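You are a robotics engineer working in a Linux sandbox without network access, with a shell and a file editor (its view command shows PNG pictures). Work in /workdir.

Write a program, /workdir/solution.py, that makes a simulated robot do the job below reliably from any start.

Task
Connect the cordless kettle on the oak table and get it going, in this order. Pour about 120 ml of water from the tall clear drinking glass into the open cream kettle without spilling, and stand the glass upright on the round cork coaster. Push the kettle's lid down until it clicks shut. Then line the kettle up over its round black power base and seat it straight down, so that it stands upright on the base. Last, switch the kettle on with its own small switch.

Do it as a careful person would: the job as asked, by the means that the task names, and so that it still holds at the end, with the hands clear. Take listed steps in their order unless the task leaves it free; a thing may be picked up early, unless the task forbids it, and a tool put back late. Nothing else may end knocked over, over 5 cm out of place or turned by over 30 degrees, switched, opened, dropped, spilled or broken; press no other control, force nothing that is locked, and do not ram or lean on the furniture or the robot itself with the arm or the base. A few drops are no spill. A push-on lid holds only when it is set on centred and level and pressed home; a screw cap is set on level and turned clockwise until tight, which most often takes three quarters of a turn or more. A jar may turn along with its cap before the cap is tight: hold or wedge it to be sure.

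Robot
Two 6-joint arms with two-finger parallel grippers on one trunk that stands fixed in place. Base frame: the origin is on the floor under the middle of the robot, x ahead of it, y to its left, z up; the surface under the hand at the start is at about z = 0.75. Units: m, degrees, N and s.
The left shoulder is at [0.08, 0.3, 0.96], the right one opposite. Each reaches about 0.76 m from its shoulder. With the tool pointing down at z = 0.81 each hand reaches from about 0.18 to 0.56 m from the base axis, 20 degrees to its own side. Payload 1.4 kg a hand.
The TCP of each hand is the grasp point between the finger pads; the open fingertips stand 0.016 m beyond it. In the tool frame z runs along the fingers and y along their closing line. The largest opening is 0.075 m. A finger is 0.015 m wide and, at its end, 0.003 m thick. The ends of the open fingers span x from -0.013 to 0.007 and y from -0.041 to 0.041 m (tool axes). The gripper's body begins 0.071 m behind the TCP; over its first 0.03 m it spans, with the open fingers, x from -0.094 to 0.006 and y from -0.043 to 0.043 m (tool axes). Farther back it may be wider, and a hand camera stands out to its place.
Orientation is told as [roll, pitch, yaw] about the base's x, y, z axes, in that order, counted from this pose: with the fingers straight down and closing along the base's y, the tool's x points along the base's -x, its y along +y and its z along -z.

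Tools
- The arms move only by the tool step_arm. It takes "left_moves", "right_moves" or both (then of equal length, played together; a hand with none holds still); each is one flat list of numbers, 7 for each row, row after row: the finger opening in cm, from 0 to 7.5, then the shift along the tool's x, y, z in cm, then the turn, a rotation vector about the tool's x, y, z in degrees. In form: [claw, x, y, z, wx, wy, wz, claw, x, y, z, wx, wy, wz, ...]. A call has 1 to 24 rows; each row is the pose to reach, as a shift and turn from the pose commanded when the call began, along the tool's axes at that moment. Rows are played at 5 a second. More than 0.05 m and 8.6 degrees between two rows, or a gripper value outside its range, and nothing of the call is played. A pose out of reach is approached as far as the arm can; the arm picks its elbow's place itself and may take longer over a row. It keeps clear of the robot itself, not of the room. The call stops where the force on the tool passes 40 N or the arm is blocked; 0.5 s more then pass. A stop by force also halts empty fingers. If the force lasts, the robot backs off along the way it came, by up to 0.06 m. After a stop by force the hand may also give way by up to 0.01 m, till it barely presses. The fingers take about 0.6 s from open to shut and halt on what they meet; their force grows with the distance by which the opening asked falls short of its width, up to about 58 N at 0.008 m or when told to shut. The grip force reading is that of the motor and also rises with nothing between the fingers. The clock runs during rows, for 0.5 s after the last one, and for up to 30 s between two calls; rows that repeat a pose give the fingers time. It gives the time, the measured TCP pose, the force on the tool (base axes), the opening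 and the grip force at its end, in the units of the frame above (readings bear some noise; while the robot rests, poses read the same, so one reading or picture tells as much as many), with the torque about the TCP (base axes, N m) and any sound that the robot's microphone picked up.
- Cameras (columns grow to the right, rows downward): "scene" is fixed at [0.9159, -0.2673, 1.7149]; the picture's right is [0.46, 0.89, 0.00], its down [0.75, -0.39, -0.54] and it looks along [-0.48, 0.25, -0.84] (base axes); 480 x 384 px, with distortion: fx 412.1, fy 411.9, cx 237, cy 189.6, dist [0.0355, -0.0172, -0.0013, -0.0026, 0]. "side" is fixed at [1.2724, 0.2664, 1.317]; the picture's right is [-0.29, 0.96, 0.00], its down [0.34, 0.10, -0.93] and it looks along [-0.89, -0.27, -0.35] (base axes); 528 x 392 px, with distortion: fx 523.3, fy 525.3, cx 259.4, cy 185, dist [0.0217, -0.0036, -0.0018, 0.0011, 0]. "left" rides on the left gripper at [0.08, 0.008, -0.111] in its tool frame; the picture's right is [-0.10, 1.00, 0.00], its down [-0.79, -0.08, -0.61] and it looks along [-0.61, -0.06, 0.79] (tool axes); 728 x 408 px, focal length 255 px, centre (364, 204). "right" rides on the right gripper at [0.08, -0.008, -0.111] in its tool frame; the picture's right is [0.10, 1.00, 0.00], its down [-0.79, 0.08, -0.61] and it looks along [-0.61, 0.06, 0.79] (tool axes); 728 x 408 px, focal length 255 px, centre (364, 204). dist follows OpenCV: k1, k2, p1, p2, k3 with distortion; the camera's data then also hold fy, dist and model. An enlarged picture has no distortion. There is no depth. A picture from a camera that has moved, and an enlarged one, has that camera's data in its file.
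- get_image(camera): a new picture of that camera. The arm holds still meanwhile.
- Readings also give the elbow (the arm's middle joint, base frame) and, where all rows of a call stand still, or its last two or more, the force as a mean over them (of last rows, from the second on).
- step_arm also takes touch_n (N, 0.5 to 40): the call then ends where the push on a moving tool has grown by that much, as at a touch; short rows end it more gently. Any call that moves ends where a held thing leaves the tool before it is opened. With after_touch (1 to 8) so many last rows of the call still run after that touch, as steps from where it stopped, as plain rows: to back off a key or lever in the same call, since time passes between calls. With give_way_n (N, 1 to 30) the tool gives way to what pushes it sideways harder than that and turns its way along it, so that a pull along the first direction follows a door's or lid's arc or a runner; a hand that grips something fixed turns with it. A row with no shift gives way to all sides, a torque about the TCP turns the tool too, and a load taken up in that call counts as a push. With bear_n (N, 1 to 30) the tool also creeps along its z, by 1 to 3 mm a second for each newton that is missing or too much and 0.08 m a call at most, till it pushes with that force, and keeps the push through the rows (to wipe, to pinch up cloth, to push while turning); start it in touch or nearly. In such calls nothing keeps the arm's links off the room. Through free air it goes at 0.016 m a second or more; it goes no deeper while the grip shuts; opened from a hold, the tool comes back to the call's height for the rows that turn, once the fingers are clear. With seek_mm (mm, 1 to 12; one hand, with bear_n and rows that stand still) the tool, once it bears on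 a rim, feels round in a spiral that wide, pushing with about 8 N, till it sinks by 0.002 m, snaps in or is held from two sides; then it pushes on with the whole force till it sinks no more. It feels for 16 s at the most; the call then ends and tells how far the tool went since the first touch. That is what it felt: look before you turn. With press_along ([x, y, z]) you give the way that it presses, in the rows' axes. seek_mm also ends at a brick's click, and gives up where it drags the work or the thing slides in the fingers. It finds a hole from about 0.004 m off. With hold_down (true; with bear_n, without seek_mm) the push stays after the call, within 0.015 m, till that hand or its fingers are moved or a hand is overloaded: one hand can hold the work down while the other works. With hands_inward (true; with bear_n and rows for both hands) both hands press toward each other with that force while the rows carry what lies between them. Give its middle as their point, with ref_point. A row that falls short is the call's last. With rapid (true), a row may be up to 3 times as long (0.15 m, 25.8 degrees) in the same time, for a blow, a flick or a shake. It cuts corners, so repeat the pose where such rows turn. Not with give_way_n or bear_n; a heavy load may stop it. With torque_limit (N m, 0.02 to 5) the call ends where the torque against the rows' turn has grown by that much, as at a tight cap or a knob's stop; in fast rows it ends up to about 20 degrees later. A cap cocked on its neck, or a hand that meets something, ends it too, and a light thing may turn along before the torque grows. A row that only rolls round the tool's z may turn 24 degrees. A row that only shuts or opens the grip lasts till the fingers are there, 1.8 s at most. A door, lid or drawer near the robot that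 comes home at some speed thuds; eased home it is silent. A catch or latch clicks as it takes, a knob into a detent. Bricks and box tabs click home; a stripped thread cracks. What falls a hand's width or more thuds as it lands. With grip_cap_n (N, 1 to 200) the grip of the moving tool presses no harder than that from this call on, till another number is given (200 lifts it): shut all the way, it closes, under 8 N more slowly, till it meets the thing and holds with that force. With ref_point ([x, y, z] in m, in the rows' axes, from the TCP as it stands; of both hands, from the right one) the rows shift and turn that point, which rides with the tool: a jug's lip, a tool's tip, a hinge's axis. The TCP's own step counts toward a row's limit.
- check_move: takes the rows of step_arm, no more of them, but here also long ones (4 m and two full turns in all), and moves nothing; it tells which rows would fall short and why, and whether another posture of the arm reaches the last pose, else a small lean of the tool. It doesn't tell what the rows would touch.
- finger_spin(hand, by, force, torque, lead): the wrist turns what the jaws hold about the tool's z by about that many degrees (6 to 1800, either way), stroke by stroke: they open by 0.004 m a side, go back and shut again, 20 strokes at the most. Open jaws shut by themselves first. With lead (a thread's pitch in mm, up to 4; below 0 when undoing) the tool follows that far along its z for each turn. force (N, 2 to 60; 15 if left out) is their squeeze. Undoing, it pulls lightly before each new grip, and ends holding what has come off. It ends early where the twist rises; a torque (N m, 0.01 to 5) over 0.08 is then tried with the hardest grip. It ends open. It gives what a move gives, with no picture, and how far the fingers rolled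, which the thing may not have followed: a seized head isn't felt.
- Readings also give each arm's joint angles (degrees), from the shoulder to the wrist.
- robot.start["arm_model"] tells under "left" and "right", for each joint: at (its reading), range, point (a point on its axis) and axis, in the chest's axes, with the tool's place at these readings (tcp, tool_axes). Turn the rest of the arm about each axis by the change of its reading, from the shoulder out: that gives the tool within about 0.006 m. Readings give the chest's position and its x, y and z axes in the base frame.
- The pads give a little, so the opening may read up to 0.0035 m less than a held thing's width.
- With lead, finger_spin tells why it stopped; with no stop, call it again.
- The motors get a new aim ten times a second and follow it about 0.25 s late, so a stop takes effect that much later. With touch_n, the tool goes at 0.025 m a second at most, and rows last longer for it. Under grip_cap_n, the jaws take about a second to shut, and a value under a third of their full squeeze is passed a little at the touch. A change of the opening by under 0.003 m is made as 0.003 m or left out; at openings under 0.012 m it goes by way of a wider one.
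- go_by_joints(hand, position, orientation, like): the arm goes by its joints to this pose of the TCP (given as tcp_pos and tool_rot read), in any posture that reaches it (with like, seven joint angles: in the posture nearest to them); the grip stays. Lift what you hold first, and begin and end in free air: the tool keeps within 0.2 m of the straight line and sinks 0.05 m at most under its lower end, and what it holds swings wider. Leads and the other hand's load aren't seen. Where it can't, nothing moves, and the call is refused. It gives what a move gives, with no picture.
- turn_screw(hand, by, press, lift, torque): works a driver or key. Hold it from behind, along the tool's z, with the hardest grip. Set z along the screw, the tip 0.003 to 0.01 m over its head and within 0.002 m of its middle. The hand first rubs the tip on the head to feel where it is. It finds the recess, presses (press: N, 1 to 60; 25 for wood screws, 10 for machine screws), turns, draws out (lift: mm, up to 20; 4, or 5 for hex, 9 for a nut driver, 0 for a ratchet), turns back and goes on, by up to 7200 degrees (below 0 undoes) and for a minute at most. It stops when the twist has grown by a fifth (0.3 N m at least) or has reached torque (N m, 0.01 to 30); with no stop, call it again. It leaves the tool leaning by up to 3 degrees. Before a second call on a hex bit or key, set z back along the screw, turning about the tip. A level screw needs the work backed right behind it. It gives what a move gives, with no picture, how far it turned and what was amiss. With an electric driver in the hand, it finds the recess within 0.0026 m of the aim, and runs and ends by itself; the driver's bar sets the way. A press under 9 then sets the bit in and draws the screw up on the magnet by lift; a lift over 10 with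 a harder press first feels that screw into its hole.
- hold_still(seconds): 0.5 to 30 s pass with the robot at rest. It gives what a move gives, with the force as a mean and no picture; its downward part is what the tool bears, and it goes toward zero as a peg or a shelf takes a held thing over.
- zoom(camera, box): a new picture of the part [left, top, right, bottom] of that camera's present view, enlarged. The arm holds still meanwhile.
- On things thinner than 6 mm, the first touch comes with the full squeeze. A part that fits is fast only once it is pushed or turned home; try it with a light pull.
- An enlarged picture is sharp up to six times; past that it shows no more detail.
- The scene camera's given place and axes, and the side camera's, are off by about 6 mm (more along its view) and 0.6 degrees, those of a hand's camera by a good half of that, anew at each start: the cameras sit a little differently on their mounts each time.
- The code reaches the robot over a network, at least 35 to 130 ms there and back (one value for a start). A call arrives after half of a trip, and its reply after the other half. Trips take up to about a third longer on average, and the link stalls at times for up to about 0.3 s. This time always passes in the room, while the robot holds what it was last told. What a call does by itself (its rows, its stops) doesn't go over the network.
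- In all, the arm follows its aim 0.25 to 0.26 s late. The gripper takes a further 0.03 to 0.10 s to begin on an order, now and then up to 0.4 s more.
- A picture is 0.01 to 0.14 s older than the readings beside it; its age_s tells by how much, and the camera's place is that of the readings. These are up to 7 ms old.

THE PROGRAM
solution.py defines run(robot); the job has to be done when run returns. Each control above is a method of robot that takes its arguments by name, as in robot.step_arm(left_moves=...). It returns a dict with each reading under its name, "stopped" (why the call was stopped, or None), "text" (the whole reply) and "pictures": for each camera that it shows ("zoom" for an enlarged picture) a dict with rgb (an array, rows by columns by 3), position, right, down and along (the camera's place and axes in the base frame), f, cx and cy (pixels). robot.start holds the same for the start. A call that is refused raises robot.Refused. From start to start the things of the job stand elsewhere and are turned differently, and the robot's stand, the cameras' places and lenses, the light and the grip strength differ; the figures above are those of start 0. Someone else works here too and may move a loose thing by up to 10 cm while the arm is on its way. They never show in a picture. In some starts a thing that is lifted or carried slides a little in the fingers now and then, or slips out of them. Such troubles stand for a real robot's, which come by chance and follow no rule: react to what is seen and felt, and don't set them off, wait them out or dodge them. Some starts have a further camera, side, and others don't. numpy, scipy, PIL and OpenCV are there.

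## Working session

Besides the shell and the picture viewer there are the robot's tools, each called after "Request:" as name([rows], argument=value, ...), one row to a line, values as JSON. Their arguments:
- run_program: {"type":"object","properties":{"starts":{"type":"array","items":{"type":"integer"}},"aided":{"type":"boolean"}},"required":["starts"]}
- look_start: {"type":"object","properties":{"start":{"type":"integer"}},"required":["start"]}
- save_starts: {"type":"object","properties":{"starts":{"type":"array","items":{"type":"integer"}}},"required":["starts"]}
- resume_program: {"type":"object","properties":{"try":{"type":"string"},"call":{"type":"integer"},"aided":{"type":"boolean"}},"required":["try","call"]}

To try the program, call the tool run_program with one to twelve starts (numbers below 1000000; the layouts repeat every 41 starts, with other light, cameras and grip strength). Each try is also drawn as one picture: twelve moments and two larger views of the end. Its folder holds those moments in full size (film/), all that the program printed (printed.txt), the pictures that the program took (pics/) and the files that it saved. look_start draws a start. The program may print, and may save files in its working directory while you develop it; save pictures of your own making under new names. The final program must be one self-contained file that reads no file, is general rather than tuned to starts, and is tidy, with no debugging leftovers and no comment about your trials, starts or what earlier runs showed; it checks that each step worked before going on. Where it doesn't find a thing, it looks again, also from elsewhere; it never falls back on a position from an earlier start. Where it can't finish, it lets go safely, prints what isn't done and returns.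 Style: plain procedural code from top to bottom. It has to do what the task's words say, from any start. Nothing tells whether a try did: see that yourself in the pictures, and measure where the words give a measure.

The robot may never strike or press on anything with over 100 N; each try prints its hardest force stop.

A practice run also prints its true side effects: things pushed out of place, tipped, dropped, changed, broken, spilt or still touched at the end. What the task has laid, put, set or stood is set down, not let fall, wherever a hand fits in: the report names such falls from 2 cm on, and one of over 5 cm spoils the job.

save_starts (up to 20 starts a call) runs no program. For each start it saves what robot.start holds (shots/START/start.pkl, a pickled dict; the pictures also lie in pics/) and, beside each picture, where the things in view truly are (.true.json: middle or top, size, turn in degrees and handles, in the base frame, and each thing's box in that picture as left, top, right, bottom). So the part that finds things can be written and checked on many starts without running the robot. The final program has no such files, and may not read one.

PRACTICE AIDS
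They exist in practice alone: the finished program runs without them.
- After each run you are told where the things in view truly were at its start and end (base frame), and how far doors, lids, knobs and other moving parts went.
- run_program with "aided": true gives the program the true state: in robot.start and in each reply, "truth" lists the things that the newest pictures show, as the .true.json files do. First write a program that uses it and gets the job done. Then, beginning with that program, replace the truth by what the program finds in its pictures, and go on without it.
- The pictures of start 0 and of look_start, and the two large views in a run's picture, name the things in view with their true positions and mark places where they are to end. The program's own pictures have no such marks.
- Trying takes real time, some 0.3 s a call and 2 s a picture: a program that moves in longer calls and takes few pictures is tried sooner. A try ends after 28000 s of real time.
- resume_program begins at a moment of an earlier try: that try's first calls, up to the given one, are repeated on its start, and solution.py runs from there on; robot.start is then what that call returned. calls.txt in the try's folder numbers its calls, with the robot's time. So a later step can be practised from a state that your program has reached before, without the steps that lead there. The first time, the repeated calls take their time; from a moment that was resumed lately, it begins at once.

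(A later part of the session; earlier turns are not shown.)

```bash
cd /workdir; cat src/p1.py
```

```text
"""Fill the kettle from the glass, shut its lid, seat it on its base and switch it on.

Lengths are in metres and angles in radians, unless a name or comment says otherwise.
Poses are 4 x 4 matrices in the base frame; most helpers take whole arrays of them.
"""
import cv2
import numpy as np
from scipy.sparse.csgraph import dijkstra
from scipy.spatial import ConvexHull
from scipy.spatial.transform import Rotation

DEG = np.pi / 180
TABLE = 0.75
HANDS = {"left": 1.0, "right": -1.0}

# What the program knows at the moment: the robot, its last reply and the estimates.
now = {}


# ---------------------------------------------------------------- geometry

def unit(v):
    return v / np.maximum(np.linalg.norm(v, axis=-1, keepdims=True), 1e-12)


def wrap(angle):
    return (angle + np.pi) % (2 * np.pi) - np.pi


def rot(axis, angle):
    angle = np.asarray(angle, float)
    i, j = (axis + 1) % 3, (axis + 2) % 3
    T = np.zeros(angle.shape + (4, 4)) + np.eye(4)
    T[..., i, i] = T[..., j, j] = np.cos(angle)
    T[..., j, i], T[..., i, j] = np.sin(angle), -np.sin(angle)
    return T


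def at(x=0.0, y=0.0, z=0.0):
    x, y, z = np.broadcast_arrays(x, y, z)
    T = np.zeros(x.shape + (4, 4)) + np.eye(4)
    T[..., 0, 3], T[..., 1, 3], T[..., 2, 3] = x, y, z
    return T


def pose_of(six):
    """Poses from x, y, z and the turns about x, y and z."""
    x, y, z, a, b, c = np.moveaxis(six, -1, 0)
    return at(x, y, z) @ rot(0, a) @ rot(1, b) @ rot(2, c)


def six_of(T):
    return np.r_[T[:3, 3], Rotation.from_matrix(T[:3, :3]).as_euler("XYZ")]


def inv(T):
    return np.linalg.inv(T)


def place(T, points):
    return points @ np.swapaxes(T[..., :3, :3], -1, -2) + T[..., None, :3, 3]


def pointing(heading, down):
    """Tool axes with the fingers along a heading, that far below level, closing sideways."""
    return rot(2, heading) @ rot(1, np.pi / 2 + np.asarray(down))


def yaw_of(T):
    return np.arctan2(T[..., 1, 0], T[..., 0, 0])


def tilt_of(T):
    return np.arccos(np.clip(T[..., 2, 2], -1, 1))


def apart(A, B):
    """The level distance between two poses."""
    return np.linalg.norm(A[..., :2, 3] - B[..., :2, 3], axis=-1)


def turn_between(A, B):
    return Rotation.from_matrix(A[:3, :3].T @ B[:3, :3]).as_rotvec()


def line(A, B, step=0.02, angle=5 * DEG):
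    """Evenly spaced poses after A, up to B."""
    turn, shift = turn_between(A, B), B[:3, 3] - A[:3, 3]
    count = int(max(np.linalg.norm(shift) / step, np.linalg.norm(turn) / angle)) + 1
    t = np.arange(1, count + 1)[:, None] / count
    poses = at(*(A[:3, 3] + t * shift).T)
    poses[:, :3, :3] = A[:3, :3] @ Rotation.from_rotvec(t * turn).as_matrix()
    return poses


def grid(*axes):
    """All combinations of the given values, as one flat array for each."""
    return [a.ravel() for a in np.meshgrid(*axes, indexing="ij")]


def rings(*radii_and_heights, count=48):
    a = np.arange(count) * 2 * np.pi / count
    return np.vstack([np.c_[r * np.cos(a), r * np.sin(a), z + 0 * a] for r, z in radii_and_heights])


# ---------------------------------------------------------------- the arms

UPPER_ARM, FOREARM, FOREARM_BEND, WRIST = 0.264, 0.25224, 13.76 * DEG, 0.074
WRIST_TO_TCP = at(0.0442, 0, 0.1664)
TCP_TO_TIP = at(z=0.016)
LOWEST = np.array([-120, -85, 28, -85, -83, -114]) * DEG
HIGHEST = np.array([120, 115, 171, 85, 83, 114]) * DEG
STIFFNESS = np.array([80, 80, 80, 10, 10, 10.0])  # N m per radian


def arm_root(hand):
    return at(0.06, 0.3 * HANDS[hand], 0.96)


def links(hand, q):
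    """Upper arm, forearm, wrist link and TCP for swing, lift, elbow, pitch, side and roll."""
    swing, lift, elbow, pitch, side, roll = np.moveaxis(q, -1, 0)
    upper = arm_root(hand) @ rot(2, swing) @ at(0.02) @ rot(1, lift)
    fore = upper @ at(z=UPPER_ARM) @ rot(1, elbow - FOREARM_BEND)
    wrist = fore @ at(z=FOREARM) @ rot(1, pitch + FOREARM_BEND)
    return upper, fore, wrist, wrist @ at(z=WRIST) @ rot(0, -side) @ rot(2, roll) @ WRIST_TO_TCP


def solve_arm(hand, T):
    """The elbow-up joint angles for a pose of the TCP; out of reach, the elbow is straight."""
    T = inv(arm_root(hand)) @ T @ inv(WRIST_TO_TCP)
    swing = np.arctan2(T[..., 1, 3], T[..., 0, 3])
    T = rot(2, -swing) @ T
    side = np.arcsin(np.clip(T[..., 1, 2], -1, 1))
    slope = np.arctan2(T[..., 0, 2], T[..., 2, 2])
    rest = rot(0, side) @ rot(1, -slope) @ T
    out, up = T[..., 0, 3] - 0.02 - WRIST * np.sin(slope), T[..., 2, 3] - WRIST * np.cos(slope)
    cosine = (out ** 2 + up ** 2 - UPPER_ARM ** 2 - FOREARM ** 2) / (2 * UPPER_ARM * FOREARM)
    bend = np.arccos(np.clip(cosine, -1, 1))
    lift = np.arctan2(out, up) - np.arctan2(FOREARM * np.sin(bend), UPPER_ARM + FOREARM * np.cos(bend))
    elbow, roll = bend + FOREARM_BEND, np.arctan2(rest[..., 1, 0], rest[..., 0, 0])
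    return np.stack([swing, lift, elbow, wrap(slope - lift - elbow), side, roll], -1)


def joint_room(q):
    return np.minimum(q - LOWEST, HIGHEST - q).min(-1)


def read_joints(hand):
    q, s = np.radians(now["reply"][hand + "_joint angles"]), HANDS[hand]
    return np.array([-s * q[0], q[1], q[3], q[4], s * (q[5] - np.pi / 2), -s * q[6]])


def read_opening(hand):
    return now["reply"][hand + "_grip_width"]


def sag_per_newton(hand, q, centre):
    """How far the soft joints give way to a weight that hangs at a point of the tool."""
    upper, fore, wrist, tool = links(hand, q)
    hub = wrist @ at(z=WRIST)
    weight = place(tool, centre[None])[..., 0, :]
    joints = [(upper, upper[..., :3, 1]), (fore, fore[..., :3, 1]), (wrist, wrist[..., :3, 1]),
              (hub, -wrist[..., :3, 0]), (hub, tool[..., :3, 2])]
    torques = [np.sum(axis * np.cross(weight - T[..., :3, 3], [0, 0, -1]), -1) for T, axis in joints]
    return np.stack([0 * torques[0]] + torques, -1) / STIFFNESS


# Balls (x, y, z, radius) that cover the gripper and the links, each in its own frame.
PALM = np.c_[np.array(grid(np.linspace(-0.091, 0.003, 5), np.linspace(-0.045, 0.045, 4), [-0.074, -0.095])).T,
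             np.full(40, 0.004)]
HAND_BACK = np.array([(-0.044, 0, z, 0.032) for z in (-0.12, -0.145, -0.17)]
                     + [(x, 0, -0.118, 0.008) for x in (0.01, 0.035, 0.06)] + [(0.087, 0, -0.119, 0.022)])
LINK_BALLS = [np.array([(0, 0, z, 0.05) for z in (0.03, 0.09, 0.15, 0.21, 0.264)]),
              np.array([(0, 0, z, 0.04) for z in (0.05, 0.1, 0.15, 0.2, 0.25)]),
              np.array([(0, 0, 0.04, 0.035), (-0.06, 0, 0.074, 0.035)])]
# Cuts through a finger: z, least x, greatest x, thickness.
FINGER_CUTS = [(0.016, -0.008, 0.006, 0.003), (0.0, -0.02, 0.008, 0.005), (-0.02, -0.033, 0.01, 0.01),
               (-0.04, -0.05, 0.012, 0.016), (-0.055, -0.07, 0.013, 0.02), (-0.067, -0.094, 0.014, 0.022)]
# The outline of a fingertip from the hand's camera: along its inner side, round its end and back.
FINGER_EDGE = np.array([(-0.029, 0, -0.021), (-0.0155, 0, 0.0045), (-0.0045, 0, 0.0155), (0.006, 0.0005, 0.016),
                        (0.006, 0.0023, 0.0158), (0.006, 0.0056, 0), (0.006, 0.0089, -0.015)])
CAMERA_SPOT = np.array([0.08, 0, -0.111])
WIDEST = 0.075


def finger_points(opening, side):
    return np.array([(x, side * (opening / 2 + y), z) for z, low, high, thick in FINGER_CUTS
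                     for x in np.linspace(low, high, int((high - low) / 0.03) + 2) for y in (0, thick)])


def arm_balls(hand, q):
    """Centres and radii of the balls that cover an arm, without its fingers."""
    groups = LINK_BALLS + [np.vstack([HAND_BACK, PALM])]
    centres = [place(stand(hand) @ T, balls[:, :3]) for T, balls in zip(links(hand, q), groups)]
    return np.concatenate(centres, -2), np.vstack(groups)[:, 3]


# ---------------------------------------------------------------- the things

# Each thing's origin is the middle of its foot. The kettle's x points to its handle.
GLASS_RADIUS, GLASS_HEIGHT, BORE, GLASS_FLOOR = 0.03, 0.176, 0.0281, 0.01
COASTER_HEIGHT = 0.006
BASE_RADIUS, BASE_SEAT, BASE_RIM = 0.0895, 0.017, 0.023
KETTLE_RADIUS, KETTLE_HEIGHT = 0.078, 0.196
KETTLE_PROFILE = [(0.078, 0.0169), (0.078, 0.028), (0.0771, 0.04), (0.0724, 0.085), (0.0605, 0.19)]
HANDLE_PATH = np.array([(0.06, 0, 0.1782), (0.09, 0, 0.18), (0.105, 0, 0.1782), (0.1155, 0, 0.1695),
                        (0.1221, 0, 0.151), (0.1265, 0, 0.079), (0.1235, 0, 0.06), (0.114, 0, 0.0485),
                        (0.097, 0, 0.0418), (0.075, 0, 0.0372)])
HANDLE_RADIUS = 0.0112
LID_OPEN = 81.8 * DEG
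SWITCH = rot(2, -60 * DEG) @ at(0.1124, 0, 0.0228)

# How a part looks. Those from CLEAR on hide nothing; a mark is a dark spot, such as the open mouth.
DARK, CREAM, CORK, WHITE, CLEAR, RIM, MARK, GREY = range(8)


def lid_pose(angle):
    return at(0.062, 0, 0.199) @ rot(1, angle) @ at(-0.062, 0, -0.199)


def part(points, shade):
    """A convex part: its corners, its face planes and its shade."""
    planes = np.unique(ConvexHull(points, qhull_options="QJ").equations.round(4), axis=0)
    return points, planes, shade


def kettle_parts(lid):
    ball = HANDLE_RADIUS * rings(*[(np.cos(a), np.sin(a)) for a in np.arange(-3, 4) * 0.45], count=14)
    cover = rings((0.0585, 0.199), (0.0585, 0.2015), (0.0523, 0.1924))
    cover[:, 0] = np.maximum(cover[:, 0], -0.0419)
    knob = rings((0.01, 0.2173), (0.01, 0.2259), count=12) - [0.0129, 0, 0]
    paddle = np.array(grid([-0.0133, 0.0133], [-0.012, 0.012], [-0.0022, 0.0022])).T
    parts = [part(rings(*KETTLE_PROFILE), CREAM), part(rings((0.0775, 0.0024), (0.0785, 0.0169)), DARK),
             part(place(lid_pose(lid), cover), DARK), part(place(lid_pose(lid), knob), DARK),
             part(place(SWITCH, paddle), DARK)]
    parts += [part(np.vstack([a + ball, b + ball]), DARK) for a, b in zip(HANDLE_PATH, HANDLE_PATH[1:])]
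    return parts + [part(rings((0.055, 0.196), (0.055, 0.1962)), MARK)] * (lid > 0)


def all_parts(lid):
    bowl = rings((0.025, 0.0), (0.041, 0.017), (0.0445, 0.032), (0.0425, 0.046), (0.039, 0.064), (0.018, 0.075))
    return {"kettle": kettle_parts(lid),
            "base": [part(rings((0.0902, 0.0026), (BASE_RADIUS, BASE_RIM)), DARK)],
            "coaster": [part(rings((0.05, 0.0005), (0.05, COASTER_HEIGHT)), CORK)],
            "glass": [part(rings((0.0295, 0.002), (0.0295, 0.17)), CLEAR),
                      part(rings((0.029, 0.1755), (0.029, GLASS_HEIGHT)), RIM)],
            "bowl": [part(bowl, WHITE)]}


# ---------------------------------------------------------------- the estimate

# One Gaussian estimate holds the errors of the arms (joint zeros, footing, camera mount), those
# of the fixed cameras, the error of the present picture alone, and the poses of the things.
THINGS = ["kettle", "base", "coaster", "glass", "bowl"]
SLOT = {"left": slice(0, 18), "right": slice(18, 36)}
SLOT.update({name: slice(36 + 6 * i, 42 + 6 * i) for i, name in enumerate(["scene", "side", "shake"] + THINGS)})
SIZE = SLOT[THINGS[-1]].stop


def spread(metres, degrees):
    return np.r_[np.broadcast_to(metres, 3), np.broadcast_to(degrees, 3) * DEG]


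def forget(name, value, sigma):
    """Replace one block of the estimate by a value that is only known that well."""
    slot = SLOT[name]
    now["x"][slot] = value
    now["P"][slot, :] = now["P"][:, slot] = 0
    now["P"][slot, slot] = np.diag(np.square(sigma) + 1e-12)


def loosen(name, sigma):
    now["P"] = now["P"].copy()
    now["P"][SLOT[name], SLOT[name]] += np.diag(np.square(sigma))


def set_lid(angle):
    now.update(lid=angle, parts=all_parts(angle))


def begin_estimate():
    now.update(x=np.zeros(SIZE), P=np.eye(SIZE) * 1e-12, known=set())
    set_lid(LID_OPEN)
    for hand in HANDS:
        forget(hand, 0, np.r_[np.array([1.2, 1.2, 1.2, 3, 3, 3]) * DEG, spread(0.007, 0.7), spread(0.003, 0.35)])
    for camera in ("scene", "side"):
        forget(camera, 0, spread([0.006, 0.006, 0.012], 0.5))


def resting(name, x, y, yaw):
    """The poses that a thing takes when it is left at these places: on the table, or on what lies there."""
    T = at(x, y, TABLE)
    if name == "glass" and "coaster" in now["known"]:
        T = T @ at(z=COASTER_HEIGHT * (apart(T, pose("coaster")) < 0.045))
    if name == "kettle" and "base" in now["known"]:
        dx, dy = x - pose("base")[0, 3], y - pose("base")[1, 3]
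        past_rim, away = np.hypot(dx, dy) - BASE_RADIUS, np.arctan2(dy, dx)
        lean = np.arctan2(BASE_RIM, past_rim + KETTLE_RADIUS) * (past_rim > 0) * (past_rim < KETTLE_RADIUS)
        height = np.where(past_rim > 0, KETTLE_RADIUS * np.sin(lean), BASE_SEAT + 0.002)
        T = T @ at(z=height) @ rot(2, away) @ rot(1, lean) @ rot(2, -away)
    return T @ rot(2, yaw)


def touches_base(T):
    return "base" in now["known"] and apart(T, pose("base")) < BASE_RADIUS + KETTLE_RADIUS + 0.005


def stands_at(name, T, metres, degrees):
    """Note that a thing rests about at this place and heading."""
    T = resting(name, T[0, 3], T[1, 3], yaw_of(T))
    sigma = spread([metres, metres, 0], [0, 0, degrees if name == "kettle" else 0])
    if name == "kettle" and touches_base(T):
        sigma += spread([0, 0, 0.003], [2.5, 2.5, 0]) * (1 + 5 * tilt_of(T))
    forget(name, six_of(T), sigma)
    now["known"].add(name)


def pose(name):
    return pose_of(now["x"][SLOT[name]])


def stand(hand, x=None):
    """The small pose by which the whole arm is out of place."""
    errors = (now["x"] if x is None else x)[..., SLOT[hand]]
    return arm_root(hand) @ pose_of(errors[..., 6:12]) @ inv(arm_root(hand))


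def joint_zeros(hand):
    return now["x"][SLOT[hand]][:6]


def true_joints(hand):
    return read_joints(hand) + joint_zeros(hand)


def tool_at(hand, q):
    return stand(hand) @ links(hand, q)[3]


def joints_for(hand, T):
    return solve_arm(hand, inv(stand(hand)) @ T)


def tool_pose(hand):
    return tool_at(hand, true_joints(hand))
```

```bash
cd /workdir; cat src/p2.py
```

```text
# ---------------------------------------------------------------- pictures

def make_view(camera, picture):
    T = at(*picture["position"])
    T[:3, :3] = Rotation.from_matrix(np.array([picture[k] for k in ("right", "down", "along")]).T).as_matrix()
    view = {"camera": camera, "rgb": np.asarray(picture["rgb"], np.float32), "given": T, "maps": {},
            "f": np.array([picture["f"], picture.get("fy", picture["f"])]), "dist": picture.get("dist"),
            "centre": np.array([picture["cx"], picture["cy"]]) - 0.5,
            "joints": {hand: read_joints(hand) for hand in HANDS}}
    if camera in HANDS:
        view["mount"] = inv(links(camera, read_joints(camera))[3]) @ T
    view["free"] = free_of_robot(view)
    return view


def camera_pose(view, x=None):
    x = now["x"] if x is None else x
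    camera, errors = view["camera"], x[..., SLOT[view["camera"]]]
    if camera not in HANDS:
        return view["given"] @ pose_of(errors) @ pose_of(x[..., SLOT["shake"]])
    tool = stand(camera, x) @ links(camera, view["joints"][camera] + errors[..., :6])[3]
    return tool @ view["mount"] @ pose_of(errors[..., 12:]) @ pose_of(x[..., SLOT["shake"]])


def to_pixels(view, points):
    """Pixels of points that are given in the camera's frame."""
    xy = points[..., :2] / np.maximum(points[..., 2:], 1e-3)
    if view["dist"] is not None:
        k1, k2, p1, p2, k3 = view["dist"]
        x, y = xy[..., 0], xy[..., 1]
        r2 = np.minimum(x * x + y * y, 1.5)
        k = 1 + r2 * (k1 + r2 * (k2 + r2 * k3))
        xy = np.stack([x * k + 2 * p1 * x * y + p2 * (r2 + 2 * x * x),
                       y * k + p1 * (r2 + 2 * y * y) + 2 * p2 * x * y], -1)
    return xy * view["f"] + view["centre"]


def project(view, points):
    return to_pixels(view, place(inv(camera_pose(view)), points))


def sample(image, uv):
    flat = np.clip(uv, -9, 9999).astype(np.float32).reshape(len(uv), -1, 2)
    chunks = [cv2.remap(image, flat[i:i + 30000], None, cv2.INTER_LINEAR) for i in range(0, len(flat), 30000)]
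    return np.concatenate(chunks).reshape(uv.shape[:-1] + image.shape[2:])


def free_of_robot(view):
    """Marks the pixels of a new view that show neither arm and are not at its border."""
    free = np.zeros(view["rgb"].shape[:2], np.uint8)
    free[3:-3, 3:-3] = 1
    to_camera = inv(camera_pose(view))
    for hand in HANDS:
        centres, radii = arm_balls(hand, true_joints(hand))
        centres = place(to_camera, centres)
        for centre, uv, radius in zip(centres, to_pixels(view, centres), radii):
            if centre[2] > 2 * radius + 0.02 and np.abs(uv).max() < 3000:
                cv2.circle(free, (int(uv[0]), int(uv[1])), int(view["f"][0] * radius / centre[2]) + 2, 0, -1)
        palm = np.vstack([PALM[:, :3], [(0.012, -0.03, -0.053), (0.012, 0.03, -0.053)]])
        for points in [finger_points(read_opening(hand), side) for side in (-1, 1)] + [palm]:
            points = place(to_camera @ tool_pose(hand), points)
            if points[:, 2].min() > 0.02:
                polygon = cv2.convexHull(to_pixels(view, points).astype(np.int32))
                cv2.fillConvexPoly(free, polygon, 0)
                cv2.polylines(free, [polygon], True, 0, 9)
    return free


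def silhouette(corners, eye, step):
    """Points along the outline of a convex part as seen from the eye, and their outward normals."""
    middle = corners.mean(0)
    along = unit(middle - eye)
    across = unit(np.cross(along, [0.01, 0.02, 1]))
    rays = (corners - eye) @ np.array([across, np.cross(along, across), along]).T
    order = cv2.convexHull((rays[:, :2] / np.maximum(rays[:, 2:], 1e-3)).astype(np.float32), returnPoints=False)
    loop = corners[np.r_[order.ravel(), order.ravel()[0]]]
    lengths = np.r_[0, np.cumsum(np.linalg.norm(np.diff(unit(loop - eye), axis=0), axis=1))]
    marks = np.arange(0.5 * step, lengths[-1] * np.linalg.norm(middle - eye), step) / np.linalg.norm(middle - eye)
    i = np.clip(np.searchsorted(lengths, marks) - 1, 0, len(loop) - 2)
    edges = loop[i + 1] - loop[i]
    points = loop[i] + edges * ((marks - lengths[i]) / (lengths[i + 1] - lengths[i] + 1e-12))[:, None]
    normals = unit(np.cross(edges, points - eye))
    return points, normals * np.sign(np.sum(normals * (points - middle), 1))[:, None]


def ray_entry(planes, eye, rays):
    """The share of each ray at which it enters a convex part; infinite where it misses."""
    slope = rays @ planes[:, :3].T
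    share = -(planes[:, :3] @ eye + planes[:, 3]) / np.where(np.abs(slope) < 1e-12, 1e-12, slope)
    enter, leave = np.where(slope < 0, share, 0).max(1), np.where(slope >= 0, share, np.inf).min(1)
    return np.where(enter < leave, enter, np.inf)


def outline(name, T, eye, step=0.005):
    """The edges that a thing at T shows to the eye: points and normals in its frame, and shades."""
    own_eye = place(inv(T), eye[None])[0]
    pieces = [silhouette(corners, own_eye, step) for corners, _, _ in now["parts"][name]]
    points, normals = np.vstack([p for p, _ in pieces]), np.vstack([n for _, n in pieces])
    shades = np.concatenate([np.full(len(p), shade) for (p, _), (_, _, shade) in zip(pieces, now["parts"][name])])
    beside = place(T, points + 0.0012 * normals)
    black = (shades == DARK) | (shades == MARK)
    seen = np.ones(len(points), bool)
    for other, U in [(name, T)] + [(other, pose(other)) for other in now["known"] - {name}]:
        local = place(inv(U), np.vstack([eye, beside]))
        for _, planes, shade in now["parts"][other]:
            if shade < CLEAR or (shade == CLEAR and other != name):
                entry = ray_entry(planes, local[0], local[1:] - local[0])
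                seen &= (entry > 0.985) & ~(black & (shade == DARK) & np.isfinite(entry))
    seen &= (shades != CLEAR) | (points[:, 2] < 0.169)
    seen &= (shades != WHITE) | (points[:, 2] > 0.024)
    if name == "kettle":
        seen &= ~((shades == CREAM) & (points[:, 2] > 0.178)) & ~((shades == MARK) & (points[:, 0] < -0.045))
    return points[seen], normals[seen], shades[seen]


def finger_outline():
    """The edges of the wide open fingertips as their own camera sees them."""
    corners = FINGER_EDGE + [0, WIDEST / 2, 0]
    shares = np.linspace(0.1, 0.9, 6)[:, None, None]
    points = (corners[:-1] + shares * np.diff(corners, axis=0)).reshape(-1, 3)
    normals = unit(np.cross(np.tile(np.diff(corners, axis=0), (6, 1)), points - CAMERA_SPOT))
    mirror = [1, -1, 1]
    return np.vstack([points, points * mirror]), np.vstack([normals, normals * mirror]), np.full(2 * len(points), GREY)


def picture_maps(view, blur):
    """Maps of brightness gradient, of edge direction and of how well each shade fits the colour."""
    if blur not in view["maps"]:
        logs = np.log(view["rgb"] + 20)
        light, warmth = logs.mean(-1), logs[..., 0] - logs[..., 2]
        smooth = cv2.GaussianBlur(np.dstack([light, 1.5 * warmth, 2.5 * (logs[..., 1] - light)]), (0, 0), blur)
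        gx, gy = [cv2.Sobel(smooth, cv2.CV_32F, *order) * (blur / 3) for order in ((1, 0), (0, 1))]
        xx, yy, xy = [cv2.GaussianBlur((a * b).sum(-1), (0, 0), blur) for a, b in ((gx, gx), (gy, gy), (gx, gy))]
        bright = np.clip((light - 4.3) / 0.3, 0, 1)
        fits = np.dstack([(4.95 - light) / 0.35, np.minimum(bright, (0.55 - warmth) / 0.15),
                          np.minimum(bright, (warmth - 0.22) / 0.15), np.minimum(bright, (0.33 - warmth) / 0.15)])
        fits = cv2.dilate(cv2.GaussianBlur(np.clip(fits, 0, 1), (0, 0), 0.7), np.ones((2 * int(blur) + 1,) * 2))
        view["maps"][blur] = (np.dstack([gx[..., 0], gy[..., 0], xx - yy, 2 * xy]),
                              np.dstack([xx + yy, view["free"]]), fits)
    return view["maps"][blur]


def edge_scores(view, uv, normals, shades, blur):
    """How well each outline point lies on an edge of its kind (up to 1), and whether it is in view."""
    first, second, fits = picture_maps(view, blur)
    normals = normals.astype(np.float32)
    g, (energy, free) = sample(first, uv), np.moveaxis(sample(second, uv), -1, 0)
    nx, ny = normals[..., 0], normals[..., 1]
    lined_up = (g[..., 2] * (nx * nx - ny * ny) + g[..., 3] * (2 * nx * ny)) / (energy + 0.03 ** 2)
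    lined_up = lined_up * np.where(lined_up > 0, (1 + lined_up) / 2, np.float32(0.4))
    shades = np.where(shades == MARK, DARK, shades)
    rise = np.tanh((g[..., 0] * nx + g[..., 1] * ny) / 0.3) * np.maximum(lined_up, 0.2)
    fit = sample(fits, uv - 2 * normals)[..., np.arange(len(shades)), np.minimum(shades, WHITE)]
    fit = np.where(shades >= CLEAR, 1, fit)
    return (fit * np.where(np.isin(shades, (DARK, GREY)), rise, lined_up) - 0.4 * (1 - fit)) * free, free


def in_camera(view, name, x):
    if name == "fingers":
        return inv(view["mount"] @ pose_of(x[..., SLOT[view["camera"]]][..., 12:]))
    return inv(camera_pose(view, x)) @ pose_of(x[..., SLOT[name]])


def trace(view, name):
    """Pixels, normals and shades of a thing's outline in a view, and how the pixels follow the estimate."""
    points, normals, shades = finger_outline() if name == "fingers" else outline(
        name, pose(name), camera_pose(view)[:3, 3])
    T = in_camera(view, name, now["x"] + np.vstack([np.zeros(SIZE), 1e-5 * np.eye(SIZE)]))
    spots = place(T, points)
    uv = to_pixels(view, spots)
    near = (spots[0, :, 2] > 0.03) & ((uv[0] > -25) & (uv[0] < np.array(view["free"].shape[::-1]) + 25)).all(1)
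    normals = normals @ T[0, :3, :3].T
    return (uv[0, near], unit(normals[near, :2]), shades[near],
            np.moveaxis((uv[1:, near] - uv[0, near]) / 1e-5, 0, -1), view["f"][0] / spots[0, near, 2])


def search_nearby(view, name):
    """Move the estimate, within its uncertainty, to where a thing's outline best lies on edges."""
    uv, normals, shades, J, _ = [a[::2] for a in trace(view, name)]
    root = np.linalg.cholesky(now["P"] + 1e-14 * np.eye(SIZE))
    _, sizes, ways = np.linalg.svd((J @ root).reshape(-1, SIZE) / np.sqrt(len(uv)), full_matrices=False)
    ways, sizes = root @ ways[sizes > 0.8].T, sizes[sizes > 0.8]
    if len(sizes) == 0:
        return
    moves = (J @ ways).reshape(-1, len(sizes)).astype(np.float32)
    random = np.random.default_rng(0)
    tries = random.normal(size=(int(np.clip(5 * np.prod(1 + sizes / 1.5), 200, 12000)), len(sizes))) * 1.2
    tries[0] = 0
    for blur, scatter in ((2.5, 3.0), (2.5, 2.0), (1.2, 1.2), (1.2, 0.7), (1.2, 0)):
        shifted = uv.astype(np.float32) + (tries.astype(np.float32) @ moves.T).reshape(len(tries), -1, 2)
        scores = edge_scores(view, shifted, normals, shades, blur)[0].sum(1) - 0.3 * np.sum(tries ** 2, 1)
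        best = tries[np.argsort(-scores)[:25]]
        steps = random.normal(size=(25, 30, len(sizes))) * np.minimum(scatter / sizes, 0.5)
        tries = np.vstack([best, (best[:, None] + steps).reshape(-1, len(sizes))])
    now["x"] = now["x"] + ways @ tries[0]


def nearest_edges(view, uv, normals, shades, reach):
    """For each outline point, the distance along its normal to the best edge; NaN without one."""
    offsets = np.arange(-reach - 1.5, reach + 1.6, 0.5)
    sideways = np.array([-1.5, 0, 1.5])[:, None] * normals[:, None, None, ::-1] * [1, -1]
    spots = uv[:, None, None] + offsets[:, None, None] * normals[:, None, None] + sideways
    colours = sample(cv2.GaussianBlur(view["rgb"], (0, 0), 0.7), spots).mean(2)
    steps = colours[:, 3:-1] - colours[:, 1:-3]
    rise = steps.mean(-1)
    change = np.linalg.norm(steps, axis=-1) / 1.7 + 1.5 * np.linalg.norm(steps - rise[..., None], axis=-1)
    dark = np.isin(shades, (DARK, MARK, GREY))[:, None]
    edge = np.where(dark, rise, change)
    strength = np.where(dark, rise * 60 / (colours.mean(-1)[:, :-4] + 20), change)
    peak = (edge[:, 1:-1] >= edge[:, :-2]) & (edge[:, 1:-1] >= edge[:, 2:]) & (strength[:, 1:-1] > 3)
    merit = peak * np.minimum(strength, 20 + 0.1 * strength)[:, 1:-1] * np.exp(-(offsets[3:-3] / reach) ** 2)
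    rows, best = np.arange(len(uv)), merit.argmax(1)
    a, b, c = [edge[rows, best + i] for i in range(3)]
    found = offsets[3:-3][best] + 0.5 * np.clip(0.5 * (a - c) / np.minimum(a - 2 * b + c, -1e-6), -0.5, 0.5)
    return np.where((merit[rows, best] > 0) & (sample(view["free"], uv[:, None])[:, 0] > 0), found, np.nan)


def fit_outline(view, name, prior):
    """Fit the estimate to the edges near a thing's outline; gives the covariance that goes with it."""
    covariance = now["P"]
    for reach in (5, 3, 3):
        uv, normals, shades, J, scale = trace(view, name)
        if len(uv) < 10:
            break
        sigma = np.hypot(0.4, scale * np.choose(shades, [0.4, 0.5, 0.6, 10, 1, 0.7, 0.7, 0.2]) / 1000)
        gap = nearest_edges(view, uv, normals, shades, reach)
        good = np.isfinite(gap)
        H = np.sum(J * normals[..., None], 1)[good] / sigma[good, None]
        gap = gap[good] / sigma[good]
        step = np.zeros(SIZE)
        for _ in range(6):
            weights = 1 / (1 + ((gap - H @ step) / (0.5 * reach)) ** 2) ** 2 / 9
            covariance = np.linalg.solve(np.eye(SIZE) + now["P"] @ (H.T * weights) @ H, now["P"])
            step = prior - now["x"] + covariance @ (H.T @ (weights * (gap - H @ (prior - now["x"]))))
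        now["x"] = now["x"] + step
    return (covariance + covariance.T) / 2


LEAST_SUPPORT = {"kettle": 0.4, "base": 0.45, "coaster": 0.3, "glass": 0.25, "bowl": 0.3, "fingers": 0.42}
SURE, FOUND = 0.08, 0.15


def outline_scores(view, name):
    """The edge scores and the shades of those points of a thing's outline that are in view."""
    uv, normals, shades, _, _ = trace(view, name)
    if len(uv) < 25:
        return np.zeros(0), np.zeros(0)
    scores, free = edge_scores(view, uv[None], normals, shades, 1.2)
    return scores[0, free[0] > 0], shades[free[0] > 0]


def support(view, name):
    """By how much a thing's outline lies on edges better than is needed; 0 if too little of it is in view."""
    scores, shades = outline_scores(view, name)
    if len(scores) < (60 if name == "kettle" else 25):
        return 0.0
    on_rim = scores[shades == RIM]
    return min(scores.mean(), on_rim.mean() if len(on_rim) > 12 else 1) - LEAST_SUPPORT[name]


def take_in(view, name):
    """Update the estimate from a thing's outline in a view, if it is there. Gives its support."""
    if now.get("shaken") is not view:
        forget("shake", 0, spread(0.0012, 0.2) if view["camera"] in HANDS else spread(0.0003, 0.02))
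        now["shaken"] = view
    if len(trace(view, name)[0]) < 25:
        return 0.0
    prior = now["x"]
    search_nearby(view, name)
    covariance = fit_outline(view, name, prior)
    merit = support(view, name)
    now["x"], now["P"] = (now["x"], covariance) if merit > 0 else (prior, now["P"])
    return merit


def place_scores(view, name, x, y, yaw, blur):
    """Summed edge scores, and the count of points in view, of a thing standing at each of these near places."""
    camera = camera_pose(view)
    middle = np.argmin(np.hypot(x - x.mean(), y - y.mean()))
    facing = np.arctan2(camera[1, 3] - y, camera[0, 3] - x)
    poses = resting(name, x, y, yaw if name == "kettle" else facing)
    points, normals, shades = outline(name, poses[middle], camera[:3, 3], 0.01 if name == "kettle" else 0.007)
    if len(points) < 5:
        return 0 * x, 0 * x
    T = inv(camera) @ poses
    uv = to_pixels(view, place(T, points).astype(np.float32))
    scores, free = edge_scores(view, uv, unit((normals @ T[middle, :3, :3].T)[:, :2]), shades, blur)
    return scores.sum(1), free.sum(1)


def best_place(views, name, x, y, yaw, blur):
    scores, counts = np.sum([place_scores(view, name, x, y, yaw, blur) for view in views], 0)
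    scores = scores / (counts + 10 + 10 * len(views))
    return scores.max(), x[scores.argmax()], y[scores.argmax()], yaw


def search_table(views, name, low, high):
    """The pose between two corners of the table at which a thing best fits all the views."""
    step, tile, turn = (0.008, 0.16, 15 * DEG) if name == "kettle" else (0.004, 0.072, 2 * np.pi)
    corners = grid(np.arange(low[0], high[0], tile), np.arange(low[1], high[1], tile), np.arange(0, 6.2, turn))
    rough = [best_place(views, name, *grid(x + np.arange(0, tile, step), y + np.arange(0, tile, step)), yaw,
                        1.2 if name == "glass" else 2.5) for x, y, yaw in zip(*corners)]
    near = np.linspace(-step, step, 9)
    _, x, y, yaw = max(best_place(views, name, *grid(x + near, y + near), yaw + more, 1.2)
                       for _, x, y, yaw in sorted(rough)[-6:]
                       for more in (np.arange(-2, 3) * turn / 4 if name == "kettle" else [0]))
    return at(x, y, TABLE) @ rot(2, yaw)


def find(name, views, low, high):
    """Search the views for a thing, and keep the place that most of them bear out; tells whether there is one."""
    before, known = (now["x"].copy(), now["P"].copy()), name in now["known"]
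    groups = [[view for view in views if view["camera"] == camera] for camera in ("scene", "side", *HANDS)]
    groups = [[]] * known + [group for group in groups if group] + [views]
    tried, best = [], (FOUND, *before)
    for group in groups:
        now.update(x=before[0].copy(), P=before[1].copy(), shaken=None)
        T = search_table(group, name, low, high) if group else pose(name)
        if name != "kettle":
            T = at(*T[:3, 3]) @ rot(2, yaw_of(pose(name)))
        if any(apart(T, other) + 0.1 * abs(wrap(yaw_of(T) - yaw_of(other))) < 0.02 for other in tried):
            continue
        stands_at(name, T, 0.012, 5)
        rest = [view for view in views if not any(view is other for other in group)]
        merits = [take_in(view, name) for view in group + rest]
        if min(merits) >= 0:
            tried.append(pose(name))
        best = max(best, (sum(merits), now["x"], now["P"]), key=lambda entry: entry[0])
        if min(merits) >= 0 and sum(merit > SURE for merit in merits) >= np.clip(len(views) - 1, 2, 4):
            break
    now.update(x=best[1], P=best[2], shaken=None)
    if best[0] == FOUND and not known:
        now["known"].discard(name)
    return best[0] > FOUND


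def ring_pixels(view, radius, heights, level):
    """Pixels and outward normals of rings in the glass, and how far each normal points up the glass."""
    G = pose("glass")
    ring = rings((radius, 0), count=72)
    ring[:, 2] = -level * ring[:, :2] @ G[2, :2] / G[2, 2]
    uv = project(view, place(G @ at(z=heights), ring))
    normals = unit((np.roll(uv, 1, 1) - np.roll(uv, -1, 1))[..., ::-1] * [1, -1])
    normals *= np.sign(np.sum(normals * (uv - uv.mean(1, keepdims=True)), -1, keepdims=True))
    return uv, normals, np.sum(normals * unit(uv[-1] - uv[0]), -1)


def mean_in_view(scores, free, weights):
    return np.sum(scores * free * weights, 1) / np.maximum(np.sum(free * weights, 1), 0.5 * weights.sum(1))


def clearest(heights, scores):
    """The height at which the scores peak, and by how much they pass those at any other."""
    near = np.abs(heights - heights[scores.argmax()]) < 0.006
    peak = near * np.maximum(scores - 0.7 * scores.max(), 0) + 1e-9
    return np.average(heights, weights=peak), scores.max() - np.max(scores[~near], initial=0.1)


def rim_between_fingers(view, lowest, highest):
    """The height at which the holding hand's camera shows the glass's rim, a thin dark line, and how clearly."""
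    heights = np.arange(lowest, highest, 0.0005)
    uv, normals, up = ring_pixels(view, 0.029, heights, False)
    light = cv2.GaussianBlur(np.log(view["rgb"] + 20).mean(-1), (0, 0), 0.6)
    scores = []
    for aside in np.arange(-3, 4, 1.5):
        inside, on, outside = [sample(light, uv + [aside, 0] + k * normals) for k in (-2, 0, 2)]
        darker = np.maximum(np.minimum(inside, outside) - on, 0)
        scores.append(np.average(np.tanh(darker / 0.02), 1, np.maximum(-up, 0)))
    return clearest(heights, np.max(scores, 0))


def water_level(view, lowest, highest):
    """The height of the water over the glass's foot, taken from the rim if that shows, and how clear it is.

    The surface shows as a disc that is greener and darker than what lies beyond its far and near edges.
    """
    if take_in(view, "glass") <= 0:
        return 0.0, -1.0
    heights = GLASS_HEIGHT + np.arange(-0.012, 0.012, 0.00025)
    uv, normals, up = ring_pixels(view, 0.029, heights, False)
    rim, rim_clear = clearest(heights, mean_in_view(*edge_scores(view, uv, normals, np.full(72, RIM), 1.2), up ** 2))
    heights = np.arange(lowest, highest, 0.00025)
    uv, normals, up = ring_pixels(view, BORE - 0.0003, heights, True)
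    logs = cv2.GaussianBlur(np.log(view["rgb"] + 20), (0, 0), 0.8)
    steps = np.mean([sample(logs, uv + k * normals) - sample(logs, uv - k * normals) for k in (1.5, 2.5)], 0)
    scores = 0.7 * np.tanh((steps[..., 0] - steps[..., 1]) / 0.02) + 0.3 * np.tanh(steps.mean(-1) / 0.06)
    arcs = [mean_in_view(scores, sample(view["free"], uv), np.maximum(side * up, 0)) for side in (-1, 1)]
    water, clear = clearest(heights, np.minimum(*arcs))
    return (water - rim + GLASS_HEIGHT, clear) if rim_clear > 0.12 else (water, 0.6 * clear)
```

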